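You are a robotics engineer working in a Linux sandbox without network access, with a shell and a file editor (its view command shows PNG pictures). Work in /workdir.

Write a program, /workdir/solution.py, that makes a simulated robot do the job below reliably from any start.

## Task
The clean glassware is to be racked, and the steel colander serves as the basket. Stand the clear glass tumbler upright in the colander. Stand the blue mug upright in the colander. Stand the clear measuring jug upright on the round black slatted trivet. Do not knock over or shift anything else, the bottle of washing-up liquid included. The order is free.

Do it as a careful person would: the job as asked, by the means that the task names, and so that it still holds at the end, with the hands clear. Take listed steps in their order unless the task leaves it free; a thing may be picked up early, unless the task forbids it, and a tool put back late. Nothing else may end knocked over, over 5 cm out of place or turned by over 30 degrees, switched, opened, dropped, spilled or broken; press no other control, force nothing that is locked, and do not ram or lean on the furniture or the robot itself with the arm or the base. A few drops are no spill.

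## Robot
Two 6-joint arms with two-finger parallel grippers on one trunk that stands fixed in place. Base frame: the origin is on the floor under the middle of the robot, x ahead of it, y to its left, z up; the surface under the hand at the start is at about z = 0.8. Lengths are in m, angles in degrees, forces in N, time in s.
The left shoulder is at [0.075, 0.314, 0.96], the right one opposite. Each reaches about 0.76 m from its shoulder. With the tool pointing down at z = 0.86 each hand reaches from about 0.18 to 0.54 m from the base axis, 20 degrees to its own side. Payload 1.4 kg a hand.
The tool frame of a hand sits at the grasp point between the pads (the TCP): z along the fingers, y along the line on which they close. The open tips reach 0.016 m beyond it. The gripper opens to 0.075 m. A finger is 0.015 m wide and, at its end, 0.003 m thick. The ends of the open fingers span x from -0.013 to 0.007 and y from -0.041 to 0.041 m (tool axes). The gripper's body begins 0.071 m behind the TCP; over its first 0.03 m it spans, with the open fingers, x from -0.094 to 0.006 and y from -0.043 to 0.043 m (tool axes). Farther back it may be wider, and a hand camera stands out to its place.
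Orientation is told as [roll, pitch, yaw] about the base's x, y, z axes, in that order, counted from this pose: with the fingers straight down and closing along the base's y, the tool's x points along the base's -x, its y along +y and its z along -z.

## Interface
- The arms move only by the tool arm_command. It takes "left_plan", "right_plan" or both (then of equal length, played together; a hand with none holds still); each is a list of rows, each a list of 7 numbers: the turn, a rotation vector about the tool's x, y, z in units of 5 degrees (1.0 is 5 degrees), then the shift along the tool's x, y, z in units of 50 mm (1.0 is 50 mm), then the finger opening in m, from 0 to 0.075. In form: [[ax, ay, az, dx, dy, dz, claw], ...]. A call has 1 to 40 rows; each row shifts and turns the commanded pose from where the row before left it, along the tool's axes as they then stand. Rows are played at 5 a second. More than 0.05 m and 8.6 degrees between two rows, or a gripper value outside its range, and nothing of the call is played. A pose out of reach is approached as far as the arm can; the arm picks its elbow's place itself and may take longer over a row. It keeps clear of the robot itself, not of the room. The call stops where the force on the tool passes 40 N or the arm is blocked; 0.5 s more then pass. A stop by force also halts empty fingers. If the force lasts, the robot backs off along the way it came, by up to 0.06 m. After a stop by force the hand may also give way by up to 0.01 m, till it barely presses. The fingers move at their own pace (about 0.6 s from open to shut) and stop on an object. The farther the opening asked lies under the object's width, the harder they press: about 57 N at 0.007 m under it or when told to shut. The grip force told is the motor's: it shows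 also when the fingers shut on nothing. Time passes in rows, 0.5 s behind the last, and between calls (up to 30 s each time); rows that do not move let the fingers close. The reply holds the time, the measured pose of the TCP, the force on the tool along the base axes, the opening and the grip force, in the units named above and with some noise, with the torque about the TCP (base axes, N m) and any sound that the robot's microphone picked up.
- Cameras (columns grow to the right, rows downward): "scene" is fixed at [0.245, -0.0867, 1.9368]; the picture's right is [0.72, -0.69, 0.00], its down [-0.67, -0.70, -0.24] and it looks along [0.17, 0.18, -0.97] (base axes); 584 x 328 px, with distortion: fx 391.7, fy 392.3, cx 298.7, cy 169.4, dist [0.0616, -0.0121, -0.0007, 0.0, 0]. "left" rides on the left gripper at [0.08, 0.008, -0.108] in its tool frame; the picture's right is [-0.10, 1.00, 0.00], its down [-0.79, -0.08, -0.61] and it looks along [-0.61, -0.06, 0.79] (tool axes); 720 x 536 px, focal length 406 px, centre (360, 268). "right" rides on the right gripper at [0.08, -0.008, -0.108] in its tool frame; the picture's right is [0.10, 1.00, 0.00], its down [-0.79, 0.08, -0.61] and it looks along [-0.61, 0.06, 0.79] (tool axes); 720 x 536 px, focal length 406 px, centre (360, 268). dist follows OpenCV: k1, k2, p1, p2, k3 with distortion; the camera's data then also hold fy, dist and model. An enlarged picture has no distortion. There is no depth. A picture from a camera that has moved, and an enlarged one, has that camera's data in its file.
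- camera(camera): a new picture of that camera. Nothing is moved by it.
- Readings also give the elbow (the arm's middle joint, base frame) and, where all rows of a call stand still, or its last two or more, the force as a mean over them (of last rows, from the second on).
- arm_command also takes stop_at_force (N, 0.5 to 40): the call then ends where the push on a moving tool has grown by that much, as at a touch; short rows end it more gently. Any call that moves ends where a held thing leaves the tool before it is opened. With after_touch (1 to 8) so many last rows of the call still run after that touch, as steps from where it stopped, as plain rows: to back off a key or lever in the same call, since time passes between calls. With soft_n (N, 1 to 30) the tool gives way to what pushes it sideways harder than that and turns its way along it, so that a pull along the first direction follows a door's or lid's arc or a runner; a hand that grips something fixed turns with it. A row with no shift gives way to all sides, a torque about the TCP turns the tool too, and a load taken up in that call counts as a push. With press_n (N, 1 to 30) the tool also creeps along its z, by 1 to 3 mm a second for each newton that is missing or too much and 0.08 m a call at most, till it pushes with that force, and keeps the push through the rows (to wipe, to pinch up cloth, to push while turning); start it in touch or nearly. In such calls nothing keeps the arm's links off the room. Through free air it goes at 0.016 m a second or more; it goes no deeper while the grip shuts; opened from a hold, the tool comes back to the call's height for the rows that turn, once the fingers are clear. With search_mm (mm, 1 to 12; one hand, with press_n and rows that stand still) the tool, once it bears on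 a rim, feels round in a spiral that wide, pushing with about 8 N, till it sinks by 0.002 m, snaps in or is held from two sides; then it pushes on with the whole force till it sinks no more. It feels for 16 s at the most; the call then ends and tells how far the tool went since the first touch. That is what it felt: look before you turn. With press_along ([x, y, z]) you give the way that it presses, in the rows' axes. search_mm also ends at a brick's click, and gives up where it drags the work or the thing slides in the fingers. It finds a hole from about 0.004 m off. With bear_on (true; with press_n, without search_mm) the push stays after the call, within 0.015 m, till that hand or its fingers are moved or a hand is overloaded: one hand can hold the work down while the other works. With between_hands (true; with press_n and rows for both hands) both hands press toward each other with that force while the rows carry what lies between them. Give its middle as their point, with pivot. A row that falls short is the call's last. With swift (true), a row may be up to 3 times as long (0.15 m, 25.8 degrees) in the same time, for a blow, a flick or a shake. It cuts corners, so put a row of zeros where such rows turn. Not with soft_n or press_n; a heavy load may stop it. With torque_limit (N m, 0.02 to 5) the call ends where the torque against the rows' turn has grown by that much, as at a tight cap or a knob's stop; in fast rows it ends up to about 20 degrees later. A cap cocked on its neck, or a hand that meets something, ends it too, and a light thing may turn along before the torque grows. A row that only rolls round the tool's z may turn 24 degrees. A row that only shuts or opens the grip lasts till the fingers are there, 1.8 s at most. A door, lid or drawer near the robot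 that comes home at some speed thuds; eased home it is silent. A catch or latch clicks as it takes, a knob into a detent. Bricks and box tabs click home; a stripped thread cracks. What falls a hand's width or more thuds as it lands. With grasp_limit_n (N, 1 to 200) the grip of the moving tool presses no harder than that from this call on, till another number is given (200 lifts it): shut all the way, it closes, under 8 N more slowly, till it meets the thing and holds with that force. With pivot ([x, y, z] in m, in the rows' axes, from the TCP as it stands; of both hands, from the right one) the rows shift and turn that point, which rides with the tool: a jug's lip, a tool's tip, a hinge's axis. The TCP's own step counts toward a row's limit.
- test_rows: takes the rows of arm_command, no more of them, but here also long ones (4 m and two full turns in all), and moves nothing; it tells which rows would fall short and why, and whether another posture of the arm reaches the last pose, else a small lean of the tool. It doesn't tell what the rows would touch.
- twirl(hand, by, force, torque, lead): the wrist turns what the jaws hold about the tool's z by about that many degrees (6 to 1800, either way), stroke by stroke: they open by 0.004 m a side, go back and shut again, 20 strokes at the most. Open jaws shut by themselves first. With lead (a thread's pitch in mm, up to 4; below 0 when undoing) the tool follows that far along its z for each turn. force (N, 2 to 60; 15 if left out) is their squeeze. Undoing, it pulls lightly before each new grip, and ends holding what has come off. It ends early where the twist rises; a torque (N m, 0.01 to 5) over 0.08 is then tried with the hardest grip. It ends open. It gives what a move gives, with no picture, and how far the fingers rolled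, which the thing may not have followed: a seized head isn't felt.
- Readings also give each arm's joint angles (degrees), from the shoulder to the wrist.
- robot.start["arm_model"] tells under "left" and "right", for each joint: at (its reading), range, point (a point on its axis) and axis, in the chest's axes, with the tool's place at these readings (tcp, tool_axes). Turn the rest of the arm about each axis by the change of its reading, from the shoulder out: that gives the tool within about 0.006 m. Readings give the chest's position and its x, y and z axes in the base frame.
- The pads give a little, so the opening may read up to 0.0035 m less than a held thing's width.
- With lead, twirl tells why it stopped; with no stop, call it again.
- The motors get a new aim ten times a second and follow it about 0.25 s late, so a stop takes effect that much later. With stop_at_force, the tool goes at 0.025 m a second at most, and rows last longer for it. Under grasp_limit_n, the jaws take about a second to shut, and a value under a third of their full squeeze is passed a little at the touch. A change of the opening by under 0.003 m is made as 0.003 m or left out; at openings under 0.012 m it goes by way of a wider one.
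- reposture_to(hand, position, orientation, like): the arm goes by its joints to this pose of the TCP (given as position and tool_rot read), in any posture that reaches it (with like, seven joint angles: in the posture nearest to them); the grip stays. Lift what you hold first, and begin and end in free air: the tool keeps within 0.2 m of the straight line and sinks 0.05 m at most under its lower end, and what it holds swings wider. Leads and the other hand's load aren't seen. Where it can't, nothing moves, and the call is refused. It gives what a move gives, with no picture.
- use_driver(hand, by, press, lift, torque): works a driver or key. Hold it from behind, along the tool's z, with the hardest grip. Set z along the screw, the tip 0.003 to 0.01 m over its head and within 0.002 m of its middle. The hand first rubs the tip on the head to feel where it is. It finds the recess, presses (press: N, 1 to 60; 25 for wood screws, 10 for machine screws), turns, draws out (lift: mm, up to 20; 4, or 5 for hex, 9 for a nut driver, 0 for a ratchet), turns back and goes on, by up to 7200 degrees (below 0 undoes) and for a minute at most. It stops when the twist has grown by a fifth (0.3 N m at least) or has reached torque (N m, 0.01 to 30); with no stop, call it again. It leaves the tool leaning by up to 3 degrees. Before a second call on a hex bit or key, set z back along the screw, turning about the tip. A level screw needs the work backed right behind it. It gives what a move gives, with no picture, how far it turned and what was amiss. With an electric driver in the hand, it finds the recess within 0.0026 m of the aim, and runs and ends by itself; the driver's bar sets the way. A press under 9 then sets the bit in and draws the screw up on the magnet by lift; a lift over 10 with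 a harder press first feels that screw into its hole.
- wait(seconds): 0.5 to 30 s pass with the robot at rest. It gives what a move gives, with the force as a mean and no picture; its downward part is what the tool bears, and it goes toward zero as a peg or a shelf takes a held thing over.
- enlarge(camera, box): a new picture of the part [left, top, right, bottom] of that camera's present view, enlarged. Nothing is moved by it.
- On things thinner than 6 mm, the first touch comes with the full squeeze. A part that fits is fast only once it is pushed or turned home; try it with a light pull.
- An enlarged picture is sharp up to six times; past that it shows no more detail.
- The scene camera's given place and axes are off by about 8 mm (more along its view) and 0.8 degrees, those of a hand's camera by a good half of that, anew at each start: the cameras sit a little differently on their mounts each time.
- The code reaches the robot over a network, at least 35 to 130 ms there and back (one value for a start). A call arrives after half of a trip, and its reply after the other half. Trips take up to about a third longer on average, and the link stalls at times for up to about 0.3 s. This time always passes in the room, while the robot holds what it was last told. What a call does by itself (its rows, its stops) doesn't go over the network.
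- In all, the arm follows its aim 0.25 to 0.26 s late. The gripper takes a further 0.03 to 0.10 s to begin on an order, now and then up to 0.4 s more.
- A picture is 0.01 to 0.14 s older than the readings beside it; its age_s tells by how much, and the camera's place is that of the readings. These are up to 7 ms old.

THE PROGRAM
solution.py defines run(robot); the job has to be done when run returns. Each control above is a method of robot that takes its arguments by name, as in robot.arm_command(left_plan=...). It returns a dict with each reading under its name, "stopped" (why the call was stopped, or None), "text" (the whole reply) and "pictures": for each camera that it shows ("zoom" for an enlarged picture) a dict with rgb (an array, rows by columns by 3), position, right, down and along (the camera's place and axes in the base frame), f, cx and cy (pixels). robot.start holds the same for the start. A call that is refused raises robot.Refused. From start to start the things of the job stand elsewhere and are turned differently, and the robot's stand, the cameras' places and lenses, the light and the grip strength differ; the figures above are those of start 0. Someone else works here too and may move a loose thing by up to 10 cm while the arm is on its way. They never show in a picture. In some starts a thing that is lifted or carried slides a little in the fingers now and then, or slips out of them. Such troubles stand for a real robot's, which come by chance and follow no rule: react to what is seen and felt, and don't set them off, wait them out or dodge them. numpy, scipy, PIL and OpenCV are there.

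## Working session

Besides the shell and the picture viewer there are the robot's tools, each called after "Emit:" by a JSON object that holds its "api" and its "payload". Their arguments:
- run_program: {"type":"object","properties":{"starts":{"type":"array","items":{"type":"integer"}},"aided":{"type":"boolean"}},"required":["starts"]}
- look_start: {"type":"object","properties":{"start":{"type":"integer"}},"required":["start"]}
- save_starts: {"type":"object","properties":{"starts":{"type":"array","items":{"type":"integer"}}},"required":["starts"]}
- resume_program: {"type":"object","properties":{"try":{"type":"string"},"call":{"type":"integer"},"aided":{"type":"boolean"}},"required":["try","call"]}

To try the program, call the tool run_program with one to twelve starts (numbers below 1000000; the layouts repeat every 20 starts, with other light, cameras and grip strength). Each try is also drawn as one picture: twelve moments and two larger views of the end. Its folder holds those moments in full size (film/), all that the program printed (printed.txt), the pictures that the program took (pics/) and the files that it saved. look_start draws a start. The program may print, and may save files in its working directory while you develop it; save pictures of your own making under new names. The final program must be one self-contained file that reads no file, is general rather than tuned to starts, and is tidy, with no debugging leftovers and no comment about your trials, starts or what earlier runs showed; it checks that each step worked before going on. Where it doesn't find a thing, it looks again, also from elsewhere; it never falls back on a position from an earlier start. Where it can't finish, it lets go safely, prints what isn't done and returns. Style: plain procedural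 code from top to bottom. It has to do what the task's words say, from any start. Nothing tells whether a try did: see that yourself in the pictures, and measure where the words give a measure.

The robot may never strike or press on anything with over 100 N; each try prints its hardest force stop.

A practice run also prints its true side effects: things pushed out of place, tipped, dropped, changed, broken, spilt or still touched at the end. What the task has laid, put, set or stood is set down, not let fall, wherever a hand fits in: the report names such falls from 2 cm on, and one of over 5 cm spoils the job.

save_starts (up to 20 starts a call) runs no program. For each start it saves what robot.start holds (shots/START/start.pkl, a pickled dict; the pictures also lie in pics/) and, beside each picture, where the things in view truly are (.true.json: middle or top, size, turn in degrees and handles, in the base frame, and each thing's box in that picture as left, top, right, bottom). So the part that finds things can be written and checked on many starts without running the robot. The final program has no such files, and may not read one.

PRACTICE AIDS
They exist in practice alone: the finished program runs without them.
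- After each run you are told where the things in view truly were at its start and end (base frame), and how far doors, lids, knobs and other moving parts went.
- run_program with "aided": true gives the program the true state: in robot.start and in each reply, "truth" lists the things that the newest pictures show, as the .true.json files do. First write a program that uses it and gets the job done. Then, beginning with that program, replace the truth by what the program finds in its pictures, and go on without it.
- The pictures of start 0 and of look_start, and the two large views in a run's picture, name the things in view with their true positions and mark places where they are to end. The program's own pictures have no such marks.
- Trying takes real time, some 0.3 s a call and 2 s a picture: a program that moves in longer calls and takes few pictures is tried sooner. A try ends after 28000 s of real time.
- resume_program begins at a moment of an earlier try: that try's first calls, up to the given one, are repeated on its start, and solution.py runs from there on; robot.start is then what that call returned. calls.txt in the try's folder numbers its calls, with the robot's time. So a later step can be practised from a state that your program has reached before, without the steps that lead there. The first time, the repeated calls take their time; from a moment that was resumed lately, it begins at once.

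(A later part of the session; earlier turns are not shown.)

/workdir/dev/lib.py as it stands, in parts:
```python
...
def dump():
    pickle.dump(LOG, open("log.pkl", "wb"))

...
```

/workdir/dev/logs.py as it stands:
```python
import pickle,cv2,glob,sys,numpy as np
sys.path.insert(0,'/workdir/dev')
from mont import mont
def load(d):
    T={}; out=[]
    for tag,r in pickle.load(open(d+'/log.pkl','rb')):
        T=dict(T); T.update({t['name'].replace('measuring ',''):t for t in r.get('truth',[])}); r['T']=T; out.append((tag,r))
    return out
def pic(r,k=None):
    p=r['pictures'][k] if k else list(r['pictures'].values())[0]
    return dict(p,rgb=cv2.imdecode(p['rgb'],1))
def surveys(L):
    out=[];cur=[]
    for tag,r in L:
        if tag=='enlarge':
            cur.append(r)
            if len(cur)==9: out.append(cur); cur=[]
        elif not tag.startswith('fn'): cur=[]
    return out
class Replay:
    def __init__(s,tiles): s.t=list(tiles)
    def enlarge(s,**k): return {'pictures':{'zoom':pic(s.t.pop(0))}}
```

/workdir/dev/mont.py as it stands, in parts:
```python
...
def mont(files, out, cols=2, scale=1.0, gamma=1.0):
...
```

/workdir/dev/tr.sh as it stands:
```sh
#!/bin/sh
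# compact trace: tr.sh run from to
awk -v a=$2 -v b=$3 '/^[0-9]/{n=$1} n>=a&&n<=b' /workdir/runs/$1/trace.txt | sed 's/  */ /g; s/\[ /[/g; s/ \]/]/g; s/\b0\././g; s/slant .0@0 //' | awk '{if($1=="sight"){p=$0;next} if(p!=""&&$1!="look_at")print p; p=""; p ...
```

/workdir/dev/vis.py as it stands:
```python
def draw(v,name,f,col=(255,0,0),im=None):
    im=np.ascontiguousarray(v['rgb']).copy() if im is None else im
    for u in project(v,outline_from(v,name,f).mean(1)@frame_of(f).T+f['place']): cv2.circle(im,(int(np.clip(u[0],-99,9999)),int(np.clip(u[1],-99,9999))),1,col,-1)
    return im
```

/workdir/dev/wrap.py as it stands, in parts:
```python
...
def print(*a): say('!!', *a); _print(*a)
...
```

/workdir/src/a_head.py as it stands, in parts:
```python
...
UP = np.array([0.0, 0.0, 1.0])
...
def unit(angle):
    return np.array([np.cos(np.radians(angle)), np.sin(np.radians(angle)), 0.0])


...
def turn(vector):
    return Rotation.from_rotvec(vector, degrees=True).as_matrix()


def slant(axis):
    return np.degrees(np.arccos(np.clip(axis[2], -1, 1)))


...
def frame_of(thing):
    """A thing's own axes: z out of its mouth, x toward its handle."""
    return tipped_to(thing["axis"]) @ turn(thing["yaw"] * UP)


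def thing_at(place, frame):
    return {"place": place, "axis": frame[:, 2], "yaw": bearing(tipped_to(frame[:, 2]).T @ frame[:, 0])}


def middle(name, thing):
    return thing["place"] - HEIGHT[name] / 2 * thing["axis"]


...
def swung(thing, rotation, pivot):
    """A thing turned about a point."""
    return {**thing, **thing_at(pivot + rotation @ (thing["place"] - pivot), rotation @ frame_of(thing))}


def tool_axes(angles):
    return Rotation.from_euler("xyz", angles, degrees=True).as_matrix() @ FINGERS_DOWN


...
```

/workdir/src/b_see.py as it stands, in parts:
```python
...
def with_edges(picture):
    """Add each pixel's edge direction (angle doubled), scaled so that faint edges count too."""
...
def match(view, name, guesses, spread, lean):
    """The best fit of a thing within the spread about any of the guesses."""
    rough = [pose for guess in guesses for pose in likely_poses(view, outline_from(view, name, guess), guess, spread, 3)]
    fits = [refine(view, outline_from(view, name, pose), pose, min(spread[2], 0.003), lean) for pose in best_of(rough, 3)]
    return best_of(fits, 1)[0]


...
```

```bash
cd /workdir && cp /tmp/surveys.pkl /tmp/surveys_old.pkl; cp /tmp/sights.pkl /tmp/sights_old.pkl; python3 dev/collect.py runs/014_start{64,73,74}; cat dev/mont.py; cat > /tmp/t.py <<'EOF'
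import sys,time; sys.path.insert(0,'/workdir/dev')
from logs import *
exec(''.join(open('/workdir/src/'+n).read() for n in ('a_head.py','b_see.py','c_arm.py','d_find.py','e_job.py')))
exec(open('/workdir/dev/vis.py').read())
S=[s for s in pickle.load(open('/tmp/sights.pkl','rb')) if s['held'] and s['args'][1]=='jug']
print(len(S)); ims=[]
for s in [S[k] for k in (0,1,2,3,9,11)]:
    v=pic(s['cam']); arm=s['args'][0]; print(s['run'],s['T']['jug'])
    ims.append(draw(v,'jug',swung(s['out'],arm['skew'],arm['place'])))
cv2.imwrite('/tmp/a.png',np.vstack([np.hstack(ims[i:i+2]) for i in (0,2,4)])[...,::-1])
EOF
python3 /tmp/t.py
```

```text
83 19
import sys
from PIL import Image, ImageDraw
def mont(files, out, cols=2, scale=1.0, gamma=1.0):
    ims=[Image.open(f).convert('RGB') if isinstance(f,str) else Image.fromarray(f) for f in files]
    ims=[i.resize((int(i.width*scale),int(i.height*scale)),Image.LANCZOS) for i in ims]
    w=max(i.width for i in ims);h=max(i.height for i in ims)
    M=Image.new('RGB',(w*cols,h*((len(ims)+cols-1)//cols)))
    for k,i in enumerate(ims):
        if gamma!=1: i=i.point(lambda v:int(255*(v/255)**gamma))
        if isinstance(files[k],str): ImageDraw.Draw(i).text((3,3),files[k][-40:],fill=(255,255,0))
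        M.paste(i,((k%cols)*w,(k//cols)*h))
    M.save(out)
if __name__=='__main__':
    mont(sys.argv[5:],sys.argv[1],int(sys.argv[2]),float(sys.argv[3]),float(sys.argv[4]))
25
014_64 {'name': 'measuring jug', 'centre': [0.466, -0.221, 0.934], 'size': [0.173, 0.12, 0.145], 'yaw': -173.0, 'tilt': 2, 'foot_top_z': [0.858, 1.011], 'handles': [[0.386, -0.231, 0.944]]}
014_64 {'name': 'measuring jug', 'centre': [0.463, -0.22, 1.032], 'size': [0.173, 0.12, 0.145], 'yaw': -175.0, 'tilt': 3, 'foot_top_z': [0.954, 1.11], 'handles': [[0.384, -0.228, 1.043]]}
014_64 {'name': 'measuring jug', 'centre': [0.721, -0.063, 1.014], 'size': [0.173, 0.12, 0.145], 'yaw': -144.0, 'tilt': 2, 'foot_top_z': [0.939, 1.09], 'handles': [[0.656, -0.111, 1.019]]}
014_73 {'name': 'measuring jug', 'centre': [0.42, -0.181, 1.031], 'size': [0.173, 0.12, 0.145], 'yaw': 170.0, 'tilt': 2, 'foot_top_z': [0.955, 1.107], 'handles': [[0.342, -0.166, 1.041]]}
014_74 {'name': 'measuring jug', 'centre': [0.417, -0.216, 1.041], 'size': [0.173, 0.12, 0.145], 'yaw': -111.0, 'tilt': 1, 'foot_top_z': [0.966, 1.116], 'handles': [[0.388, -0.291, 1.05]]}
014_74 {'name': 'measuring jug', 'centre': [0.397, -0.209, 0.913], 'size': [0.173, 0.12, 0.145], 'yaw': -162.0, 'tilt': 19, 'foot_top_z': [0.814, 1.012], 'handles': [[0.326, -0.231, 0.945]]}
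```

View /tmp/a.png

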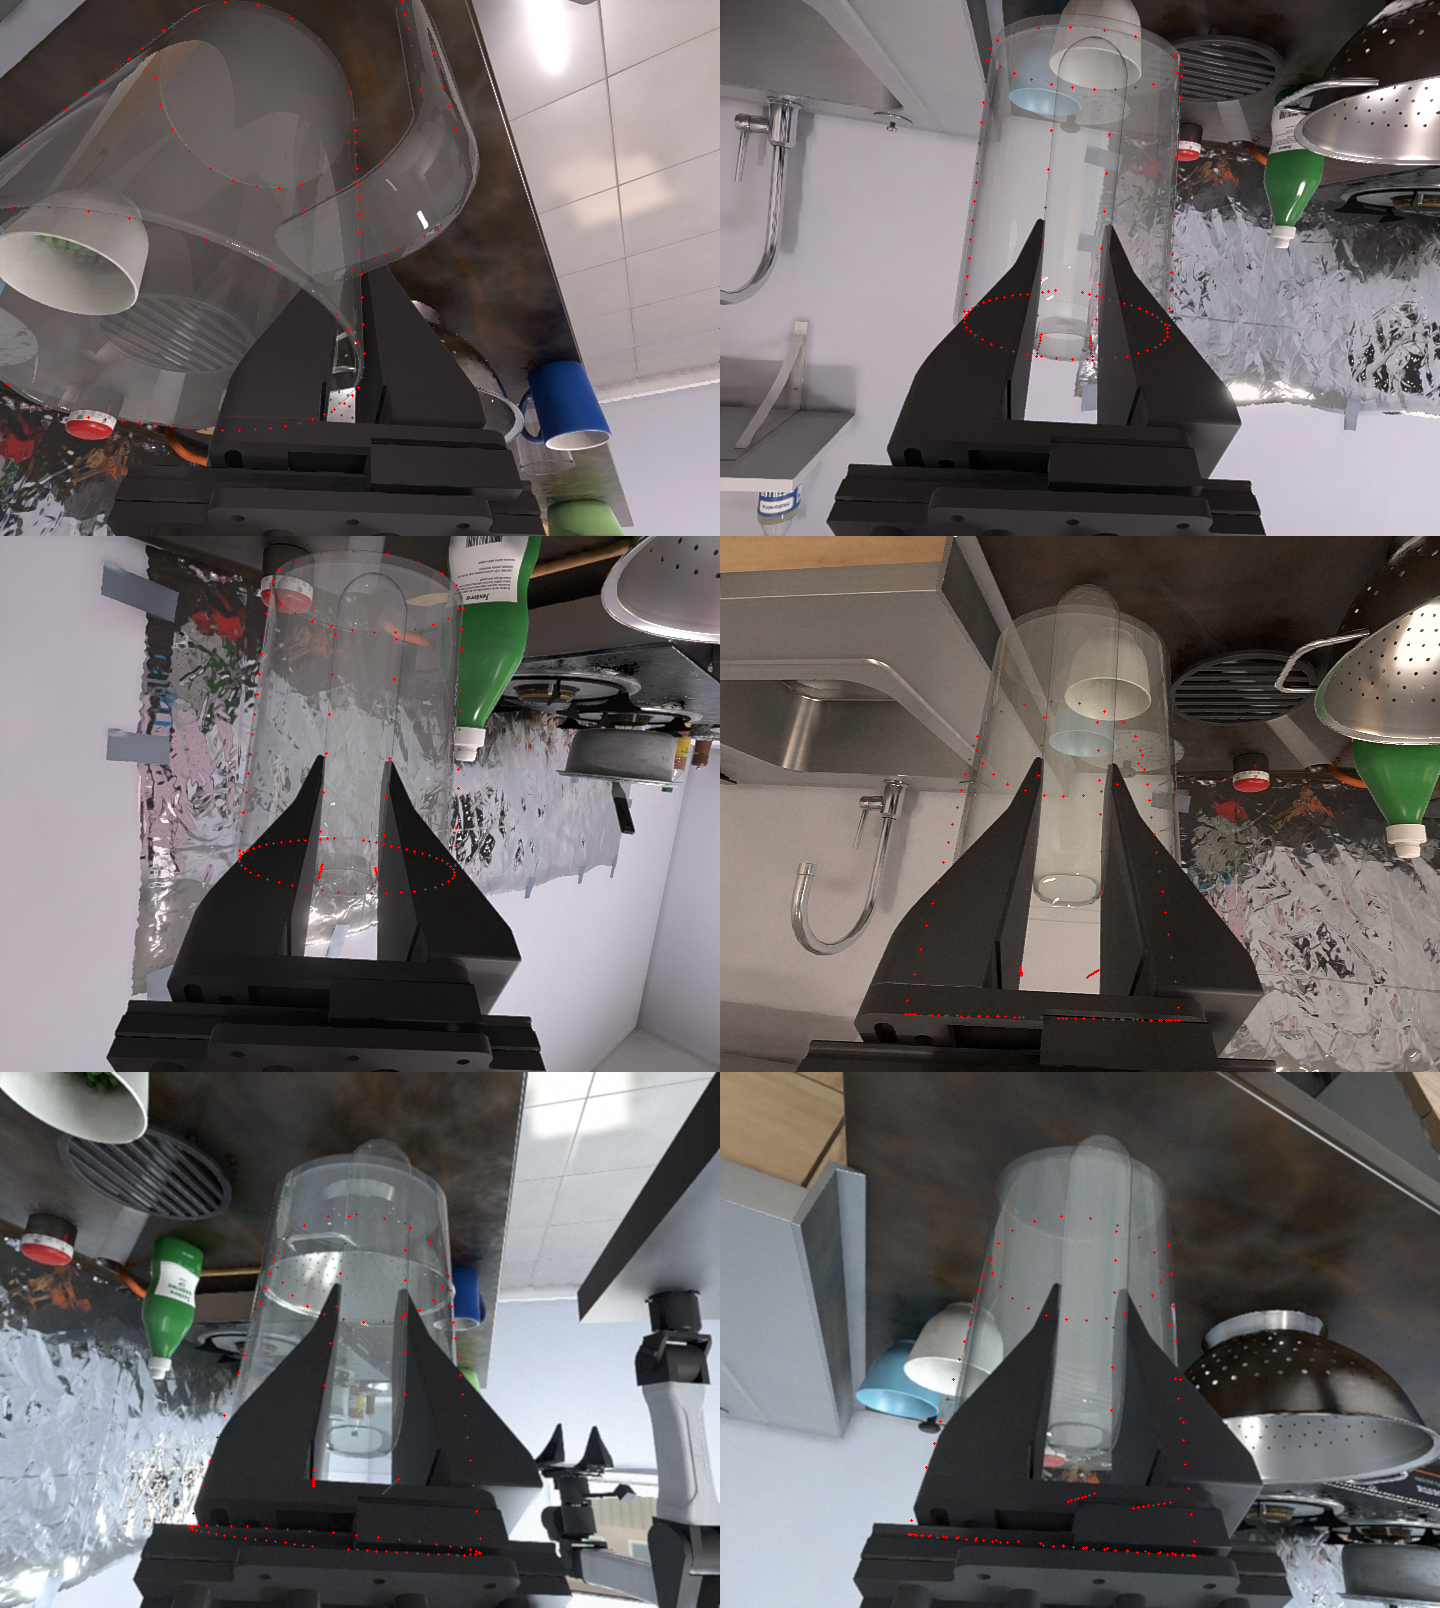

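```bash
cd /workdir && dev/tr.sh 014_start76 9 400 150 | grep -v -E "set_down|park|survey|sight|moved_by|view_from|take_by" | awk 'NR>3' | grep -E "rack_|turn_|!!|close_on .1 |let_go .1 |stand_" | cut -c1-140 | head -70
```

```text
!! Setback: the jug has been moved
27 t32 rack_jug r15 [.413 -.177 1.025] e [-1 0 5] [3 -21 -43] F [1 0 2] w .065 jug[.483 -.248 .945]t0 
29 t34 rack_jug r7 [.398 -.167 .944] e [1 -1 5] [3 -44 -49] F [3 4 2] w .065 jug[.483 -.248 .945]t0 
34 t39 close_on r1 [.418 -.188 .909] e [2 1 5] [3 -44 -48] F [-2 -2 2] w .0205 jug[.482 -.25 .946]t0 
35 t43 rack_jug r16 [.414 -.187 1.065] e [-4 1 -5] [2 -43 -47] F [-3 -3 -6] w .0205 jug[.477 -.248 1.099]t2 
!! Setback: the jug has slid in the fingers
38 t49 stand_on_counter r19 [.305 -.228 .959] e [-5 -1 -3] [-5 -24 6] F [2 3 -1] w .0205 jug[.374 -.221 .972]t21 
56 t68 let_go r1 [.348 -.213 .91] e [1 0 2] [2 -45 3] F [-1 0 -1] w .0595 jug[.437 -.201 .945]t0 
68 t82 rack_jug r13 [.344 -.206 1.02] e [-1 0 0] [0 -22 9] F [2 0 2] w .0646 jug[.437 -.201 .945]t0 
70 t85 rack_jug r9 [.321 -.221 .941] e [-1 1 3] [1 -44 6] F [-1 0 2] w .0646 jug[.437 -.201 .945]t0 
74 t88 close_on r1 [.352 -.217 .91] e [-1 1 3] [1 -45 6] F [0 1 2] w .0205 jug[.437 -.202 .946]t0 
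75 t92 rack_jug r14 [.345 -.22 1.062] e [-7 -1 -8] [0 -42 7] F [-2 -2 -4] w .0211 jug[.423 -.206 1.073]t9 
!! Setback: the jug has slid in the fingers
78 t96 stand_on_counter r9 [.305 -.229 .965] e [-9 -3 -9] [1 -55 6] F [0 0 1] w .0211 jug[.395 -.212 .992]t4 
89 t107 let_go r1 [.324 -.219 .913] e [0 1 0] [5 -63 3] F [2 -2 2] w .0602 jug[.435 -.2 .945]t0 
101 t124 rack_jug r13 [.344 -.208 1.02] e [0 1 0] [0 -21 11] F [6 3 4] w .065 jug[.435 -.2 .945]t0 
103 t127 rack_jug r9 [.318 -.227 .948] e [0 -1 5] [1 -44 7] F [-1 1 2] w .065 jug[.435 -.2 .945]t0 
107 t131 close_on r1 [.348 -.221 .915] e [0 1 3] [1 -44 7] F [-1 -1 1] w .0214 jug[.436 -.203 .946]t0 
108 t134 rack_jug r13 [.34 -.224 1.06] e [-8 -2 -10] [0 -41 8] F [-2 -1 -5] w .0214 jug[.425 -.206 1.085]t3 
!! Setback: the jug has slid in the fingers
!! right hand: the way is out of reach
!! right hand: the way is out of reach
137 t167 let_go r1 [.35 -.217 .915] e [0 1 0] [1 -45 8] F [1 -2 0] w .0602 jug[.439 -.2 .945]t0 
149 t185 rack_jug r13 [.348 -.21 1.021] e [0 2 1] [0 -20 13] F [3 2 3] w .0653 jug[.439 -.2 .945]t0 
151 t188 rack_jug r9 [.325 -.227 .941] e [-1 3 4] [0 -45 12] F [0 -1 3] w .0653 jug[.439 -.2 .945]t0 
155 t193 close_on r1 [.354 -.221 .91] e [-2 3 3] [0 -45 12] F [-2 0 1] w .0208 jug[.439 -.2 .946]t0 
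156 t197 rack_jug r14 [.348 -.224 1.06] e [-7 0 -10] [0 -42 12] F [-3 -1 -5] w .0208 jug[.431 -.203 1.091]t3 
!! Setback: the jug has slid in the fingers
159 t204 stand_on_counter r20 [.322 -.188 1.005] e [-2 -2 -4] [-102 -71 84] F [0 0 0] w .0208 jug[.419 -.201 1.105]t50 
!! right hand: the way is out of reach
!! right hand: the way is out of reach
189 t263 let_go r1 [.319 -.189 .849] e [-3 -1 0] [-79 -62 60] F [-1 0 1] w .0595 jug[.45 -.114 .939]t86 
!! Setback: the jug isn't where it was seen before
!! Setback: the jug isn't where it was seen before
233 t346 close_on l1 [.44 .4 .865] e [1 1 2] [2 -14 34] F [-1 1 0] w .0074 mug[.465 .376 .896]t3 
234 t348 rack_cup l13 [.439 .399 .965] e [-1 -1 -77] [2 -14 34] F [-1 0 -2] w .0 mug[.441 .389 .894]t0 stopped in row 6 (left hand): the hel
!! Setback: stopped in row 6 (left hand): the held thing left the tool; the commanded pose is now the measured one
253 t387 close_on l1 [.421 .408 .866] e [1 1 3] [1 -15 25] F [-2 0 1] w .0074 mug[.44 .382 .895]t1 
254 t390 rack_cup l13 [.419 .407 1.014] e [-2 -1 -30] [1 -14 25] F [0 1 0] w .0 mug[.332 .468 .878]t89 stopped in row 10 (left hand): the he
!! Setback: stopped in row 10 (left hand): the held thing left the tool; the commanded pose is now the measured one
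!! Setback: the mug isn't where it was seen before
!! Setback: the mug isn't where it was seen before
!! Setback: the mug isn't where it was seen before
!! Setback: the mug isn't where it was seen before
!! Setback: the mug isn't where it was seen before
347 t612 close_on l1 [.497 .291 .857] e [1 3 4] [-1 -17 -2] F [-1 1 1] w .0077 tum[.499 .256 .893]t1 mug[.332 .468 .878]t89 
348 t616 rack_cup l15 [.493 .293 1.035] e [-4 2 -8] [-1 -16 -3] F [-4 0 -6] w .0077 tum[.494 .257 1.069]t2 mug[.332 .468 .878]t89 
350 t620 rack_cup l10 [.51 .075 1.03] e [-7 5 -11] [0 -29 -30] F [-4 2 -5] w .0061 tum[.495 .034 1.057]t9 mug[.332 .468 .878]t89 
353 t623 rack_cup l5 [.513 .075 1.011] e [-5 4 -10] [0 -26 -30] F [6 -2 1] w .0061 tum[.497 .035 1.037]t6 mug[.332 .468 .878]t89 
364 t640 let_go l1 [.524 .066 .893] e [0 0 0] [-1 -21 -29] F [4 -3 1] w .032 tum[.507 .026 .914]t0 mug[.332 .468 .878]t89 
!! Not done: the jug is not seen standing at the trivet.
!! Not done: the mug is not seen standing at the colander.
!! END jug off .303 z .789 tilt 86; mug off .450 z .783 tilt 89; tumbler off .025 z .822 tilt 0; m-t .475
```

View /workdir/runs/014_start69/film.png

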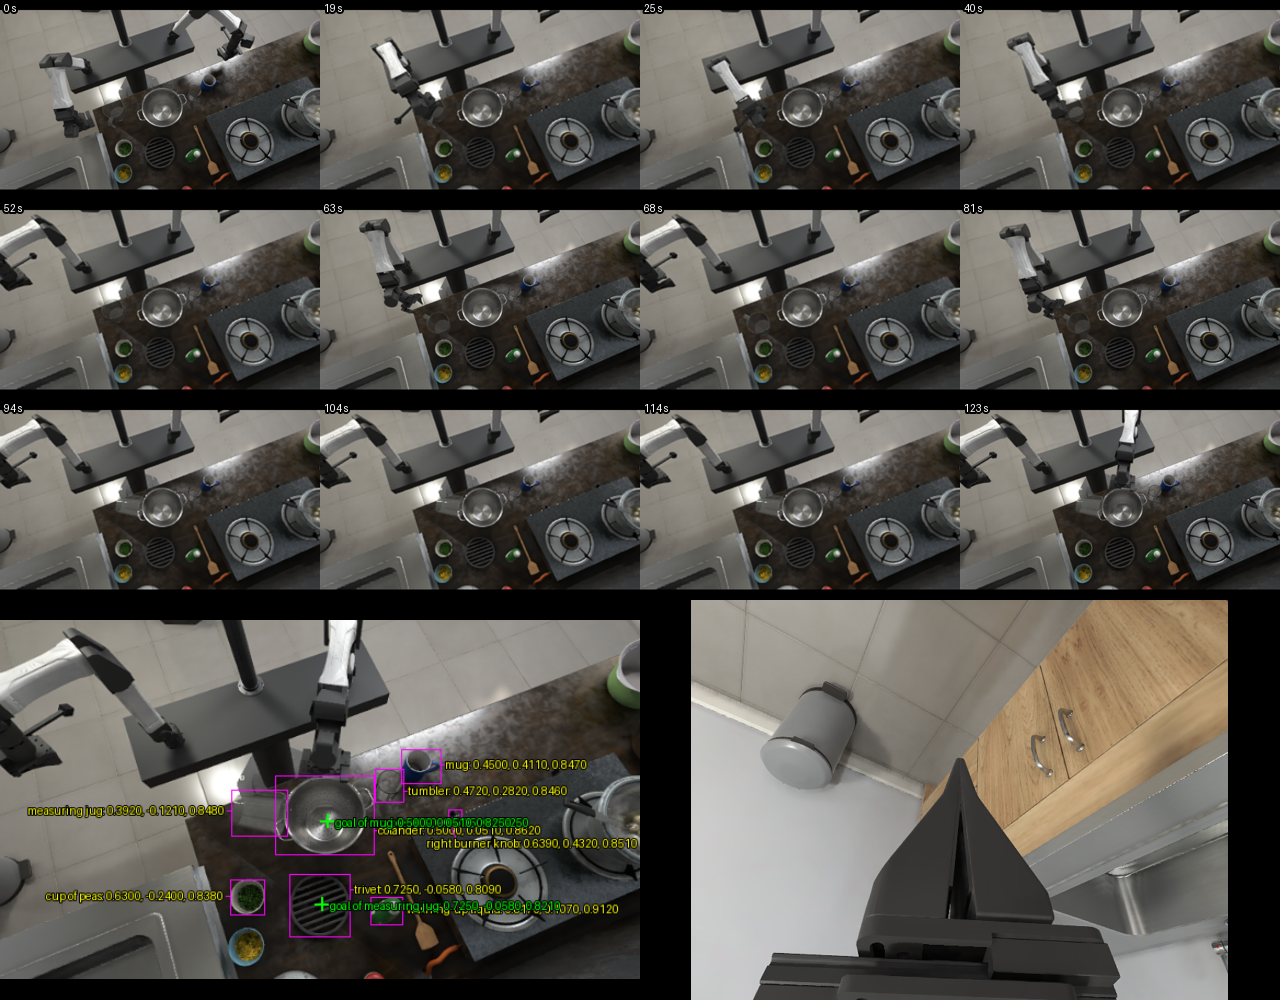

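```bash
cd /workdir && for r in runs/0{08,09,10,11,12,13}*; do grep -B1 -H "left the tool;" $r/trace.txt 2>/dev/null| grep -v '!!' | sed 's/  */ /g; s/\[ /[/g; s/\b0\././g; s/runs.//; s/.trace.txt//; s/ e \[[^]]*\]//; s/ F \[[^]]*\]//' | cut -c1-150; done; grep -E "survey|sight" runs/014_start76/trace.txt | tail -32 | head -8 | sed 's/  */ /g; s/\b0\././g' | cut -c1-250; ls runs/014_start76/pics | grep -E "left|right" | grep png | tr '\n' ' '
```

```text
010_start15-87 t110 close_at l1 [.547 .303 .867] [-2 -25 -2] w .0062 tum[.545 .266 .893]t2 mug[.502 .032 .916]t0 col[.5 .05 .924]t0 
010_start15:88 t113 rack_cup l15 [.546 .302 .993] [-3 -24 -2] w .0 tum[.551 .378 .884]t87 mug[.502 .032 .916]t0 col[.5 .05 .924]t0 stopped in row 9 (l
011_start18-21 t38 _run l16 [.525 .189 1.043] [0 -32 -58] w .0115 mug[.492 .172 1.088]t5 
011_start18:23 t41 _run l13 [.531 .084 1.05 ] [3 -36 -60] w .0 mug[.471 -.032 .91 ]t89 stopped in row 8 (left hand): the held thing left the tool; the
011_start2-26 t43 close_at l1 [.537 .424 .856] [1 -29 10] w .0085 tum[.542 .388 .893]t3 
011_start2:27 t46 _run l15 [.529 .426 .95 ] [1 -26 10] w .0 tum[.527 .399 .892]t0 stopped in row 8 (left hand): the held thing left the tool; the comm
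012_start41-89 t114 close_at l1 [.268 .444 .872] [-1 -23 78] w .0086 mug[.308 .432 .895]t2 col[.404 .14 .924]t0 
012_start41:90 t117 rack_cup l12 [.268 .443 .977] [0 -22 78] w .0 mug[.161 .671 .119]t110 col[.404 .14 .924]t0 stopped in row 7 (left hand): the held 
012_start49-89 t107 close_at l1 [.426 .427 .868] [4 -17 22] w .007 mug[.447 .396 .895]t2 col[.5 .05 .924]t0 
012_start49:90 t109 rack_cup l12 [.423 .429 .962] [4 -16 22] w .0 mug[.41 .409 .894]t0 col[.5 .05 .924]t0 stopped in row 6 (left hand): the held thing
012_start53-67 t83 close_at l1 [.375 .511 .874] [6 -17 37] w .007 mug[.406 .488 .895]t1 col[.5 .1 .924]t0 
012_start53:68 t86 rack_cup l12 [.375 .51 1.036] [6 -18 37] w .0 mug[.274 .632 .863]t90 col[.5 .1 .924]t0 stopped in row 10 (left hand): the held thin
 sight mug [.463 .372 .896] err [ -. -14. 1.] slant 3.3@58 yaw 65 s 1.38
 sight mug [.465 .374 .896] err [ 2. -12. 1.] slant .2@117 yaw 66 s 1.21
 survey col [.499 .058 .925] 1.04 | tri [ .735 -.063 .818] 1.47 | mug [.434 .404 .895] 1.45 y60 | jug [ .628 -.259 .945] .47 y-175 | tum [.505 .274 .892] .95
 sight colander [.494 .06 .923] err [-6. 10. -1.] slant 3.1@-121 yaw 2 s 1.12
 sight mug [.44 .373 .896] err [ -1. -16. 2.] slant 2.6@53 yaw 61 s 1.36
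 sight mug [.442 .377 .895] err [ 1. -12. 1.] slant .5@96 yaw 60 s 1.20
 survey col [.499 .057 .925] 1.05 | tri [ .735 -.063 .818] 1.46 | mug [.352 .487 .895] .70 y-168 | jug [ .629 -.259 .945] .48 y-175 | tum [.505 .274 .892] .94
 sight colander [.493 .059 .924] err [-7. 9. -1.] slant 3.2@-119 yaw 8 s 1.10
000_left.png 000_right.png 015_right.png 032_right.png 041_right.png 042_right.png 045_right.png 081_right.png 089_right.png 090_right.png 092_right.png 120_right.png 127_right.png 128_right.png 130_right.png 174_right.png 182_right.png 183_right.png 186_right.png 187_right.png 234_right.png 247_right.png 260_left.png 262_left.png 264_left.png 282_left.png 284_left.png 286_left.png 303_left.png 306_left.png 319_left.png 321_left.png 323_left.png 336_left.png 338_left.png 350_left.png 353_left.png 366_left.png 368_left.png 370_left.png 383_left.png 385_left.png 387_left.png 392_left.png 397_left.png 421_left.png 
```

```bash
cd /workdir && python3 - <<'EOF'
import pickle,json,glob,numpy as np
s=pickle.load(open('shots/0/start.pkl','rb'))
m=s['arm_model']['left']
print(json.dumps(m)[:1500])
for k in (0,1,4):
    T={}
    for f in glob.glob(f'shots/{k}/pics/*.true.json'):
        j=json.load(open(f)); j=j if isinstance(j,list) else j.get('things',j)
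        T.update({t['name']:t for t in j})
    print(k,[(n,t.get('centre'),t.get('size')) for n,t in T.items()] if k==0 else '')
EOF
```

```text
{"at": [-43.19, 27.61, 0.0, 92.63, 59.85, 89.88, -43.72], "range": [[-148.0, 173.0], [-88.0, 118.0], [0.0, 0.0], [2.0, 175.0], [-88.0, 88.0], [2.0, 178.0], [-118.0, 118.0]], "point": [[0.06, 0.3, -0.0409], [0.0746, 0.3137, 0.0], [0.0746, 0.3137, 0.0], [0.1638, 0.3974, 0.2339], [0.3402, 0.5629, 0.1624], [0.3689, 0.5899, 0.0883], [0.3401, 0.5628, 0.0531]], "axis": [[0.0, 0.0, -1.0], [-0.6844, 0.7291, 0.0], [0.0, 0.0, 0.0], [-0.6844, 0.7291, 0.0], [-0.6844, 0.7291, 0.0], [0.7291, 0.6844, -0.0016], [-0.0002, 0.0026, 1.0]], "slides": [false, false, false, false, false, false, false], "tcp": [0.2961, 0.5628, -0.0779], "tool_axes": [[-1.0, 0.0093, -0.0003], [0.0093, 1.0, -0.0026], [0.0002, -0.0026, -1.0]]}
0 [('tumbler', [0.553, 0.335, 0.846], [0.08, 0.078, 0.092]), ('colander', [0.443, 0.043, 0.862], [0.3, 0.236, 0.125]), ('mug', [0.391, 0.348, 0.847], [0.116, 0.078, 0.095]), ('measuring jug', [0.437, -0.254, 0.872], [0.173, 0.12, 0.145]), ('trivet', [0.72, -0.08, 0.809], [0.18, 0.18, 0.018]), ('washing-up liquid', [0.868, 0.07, 0.912], [0.078, 0.05, 0.225]), ('cup of peas', [0.63, -0.24, 0.838], [0.096, 0.094, 0.075]), ('cup of sweetcorn', [0.755, -0.285, 0.838], [0.096, 0.094, 0.075]), ('top counter unit drawer', [0.56, 0.605, 0.684], None), ('right burner knob', [0.639, 0.432, 0.851], None), ('second counter unit drawer', [0.56, 0.605, 0.562], None)]
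1 
4 
```

View /workdir/runs/014_start76/film.png

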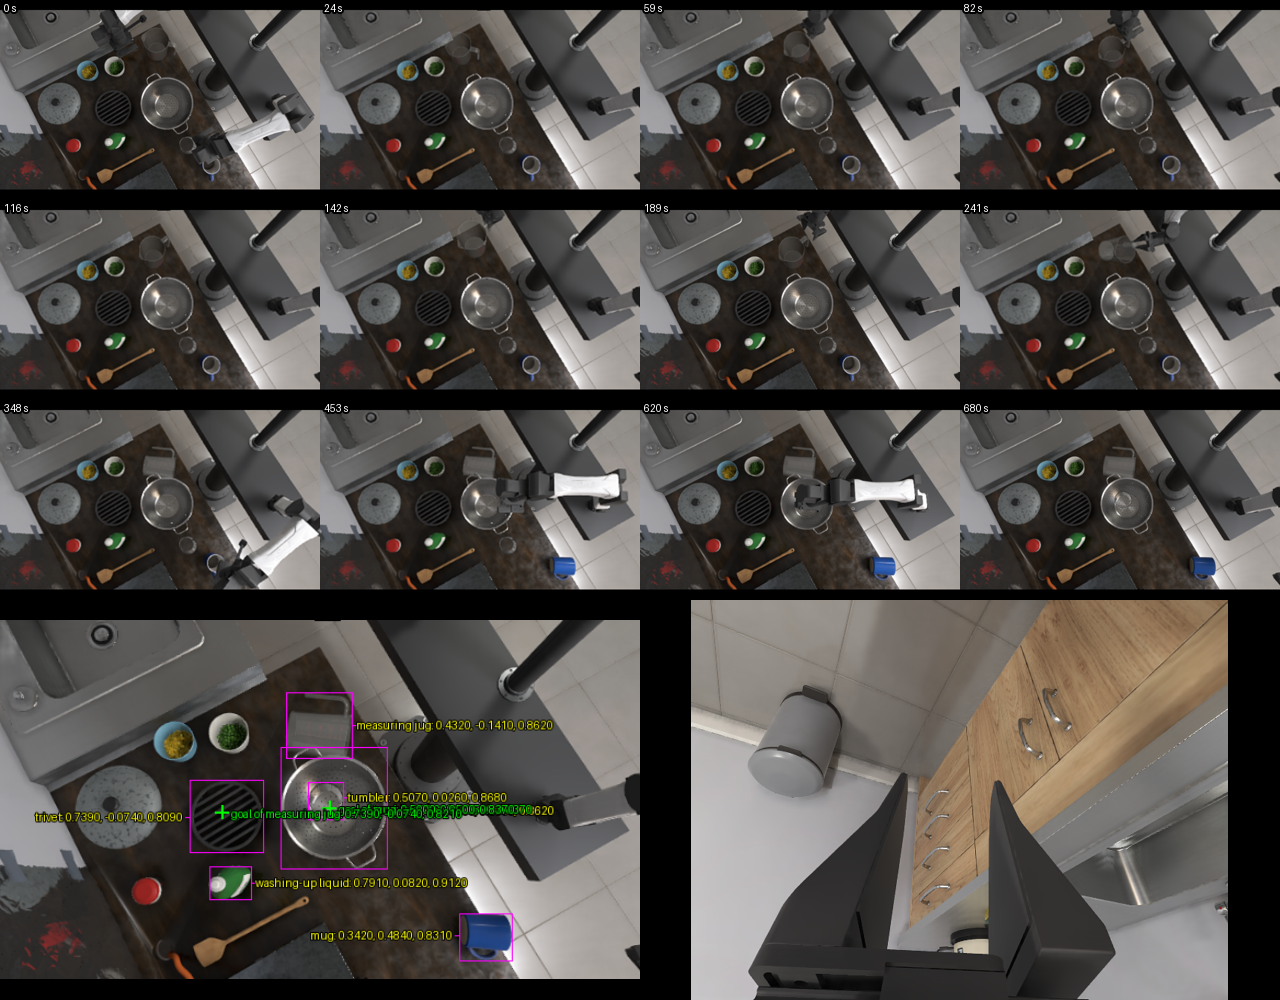

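```bash
cd /workdir && cat > dev/pre.py <<'EOF'
import sys,time; sys.path.insert(0,'/workdir/dev')
from logs import *
exec(''.join(open(n).read() for n in sorted(glob.glob('/workdir/src/[a-e]_*.py'))))
exec(open('/workdir/dev/vis.py').read())
np.set_printoptions(precision=3,suppress=True,linewidth=220)
def tmid(T,n): return np.array(T[n]['centre'])-{'mug':.019,'jug':.0145}.get(n,0)*unit(T[n]['yaw'])
EOF
cat > /tmp/c.py <<'EOF'
exec(open('/workdir/dev/pre.py').read())
out=[]
for d in sorted(glob.glob('runs/01[024]_*')):
    try: L=load(d)
    except Exception: continue
    last=None; sv=None; shut=None
    for t,r in L:
        if t=='enlarge': last=r
        if t=='arm_command':
            if r['right_width']<.03 and cmd['right_width']>.05: shut=r
            cmd=r
        if t=='start': cmd=r
        if t=='fn survey': sv=r['out']
        if t=='fn moved_by' and r['args'][0]=='trivet': out.append((d[5:],last,cmd,shut,sv))
pickle.dump(out,open('/tmp/jugs.pkl','wb')); print(len(out))
EOF
python3 /tmp/c.py; cat > /tmp/t.py <<'EOF'
exec(open('/workdir/dev/pre.py').read())
ims=[]
for d,e,cmd,shut,sv in pickle.load(open('/tmp/jugs.pkl','rb')):
    v=with_edges(pic(e)); P=lambda r:(np.array(r['right_position']),tool_axes(r['right_tool_rot']))
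    (p0,A0),(p,A)=P(shut),P(cmd); j=sv['jug']; j=dict(j,axis=UP)
    before=thing_at(p+A@A0.T@(j['place']-p0),A@A0.T@frame_of(j))
    guesses=[swung(dict(before,place=before['place']-0.012*UP),turn(s*A[:,1]),p) for s in range(-12,67,4)]
    t0=time.time(); f=match(v,'jug',guesses,(.025,.025,.021),2.0)
    T=e['T']; print(d,f"s {f['score']:.2f} tilt {slant(f['axis']):.0f} true {T['jug']['tilt']} err",np.round(1000*(middle('jug',f)-tmid(T,'jug')-(sv['trivet']['place']-.009*UP-T['trivet']['centre']))),f'{time.time()-t0:.1f}s')
    ims.append(draw(v,'jug',f))
mont(ims[-9:],'/tmp/a.png',3,420/ims[-1].shape[1])
EOF
python3 /tmp/t.py
```

```text
20
010_start0 s 0.66 tilt 2 true 0 err [-1.  1.  9.] 0.5s
010_start11 s 1.15 tilt 6 true 6 err [-4. -1. 19.] 0.3s
010_start15 s 0.92 tilt 1 true 0 err [-7.  4. 24.] 0.4s
010_start18 s 0.76 tilt 16 true 15 err [-12.   6.  14.] 0.4s
010_start2 s 0.60 tilt 6 true 5 err [  9.  -9. -15.] 0.4s
010_start7 s 1.07 tilt 3 true 4 err [-2. -4. 13.] 0.4s
012_start41 s 0.64 tilt 10 true 10 err [-5.  4. 16.] 0.4s
012_start43 s 1.20 tilt 12 true 1 err [12.  1. 37.] 0.3s
012_start45 s 0.83 tilt 2 true 2 err [ 1. 13. 26.] 0.4s
012_start46 s 0.90 tilt 1 true 1 err [-0. -1. -9.] 0.3s
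012_start48 s 0.70 tilt 6 true 11 err [ 19.   6. -77.] 0.4s
012_start49 s 0.78 tilt 6 true 5 err [-1.  0. -8.] 0.5s
012_start50 s 0.48 tilt 21 true 19 err [ 16. -29. -67.] 0.4s
012_start52 s 0.81 tilt 5 true 2 err [  5.  10. -10.] 0.4s
012_start53 s 1.07 tilt 8 true 7 err [ 0. -0. 15.] 0.4s
012_start54 s 0.94 tilt 3 true 2 err [ -0.   2. -11.] 0.4s
012_start56 s 1.00 tilt 50 true 48 err [-2.  3.  9.] 0.5s
014_start64 s 0.97 tilt 2 true 2 err [-3.  3.  9.] 0.4s
014_start73 s 0.90 tilt 10 true 11 err [ 1.  2. 11.] 0.5s
014_start74 s 0.79 tilt 2 true 3 err [-5. -3. 22.] 0.4s
```

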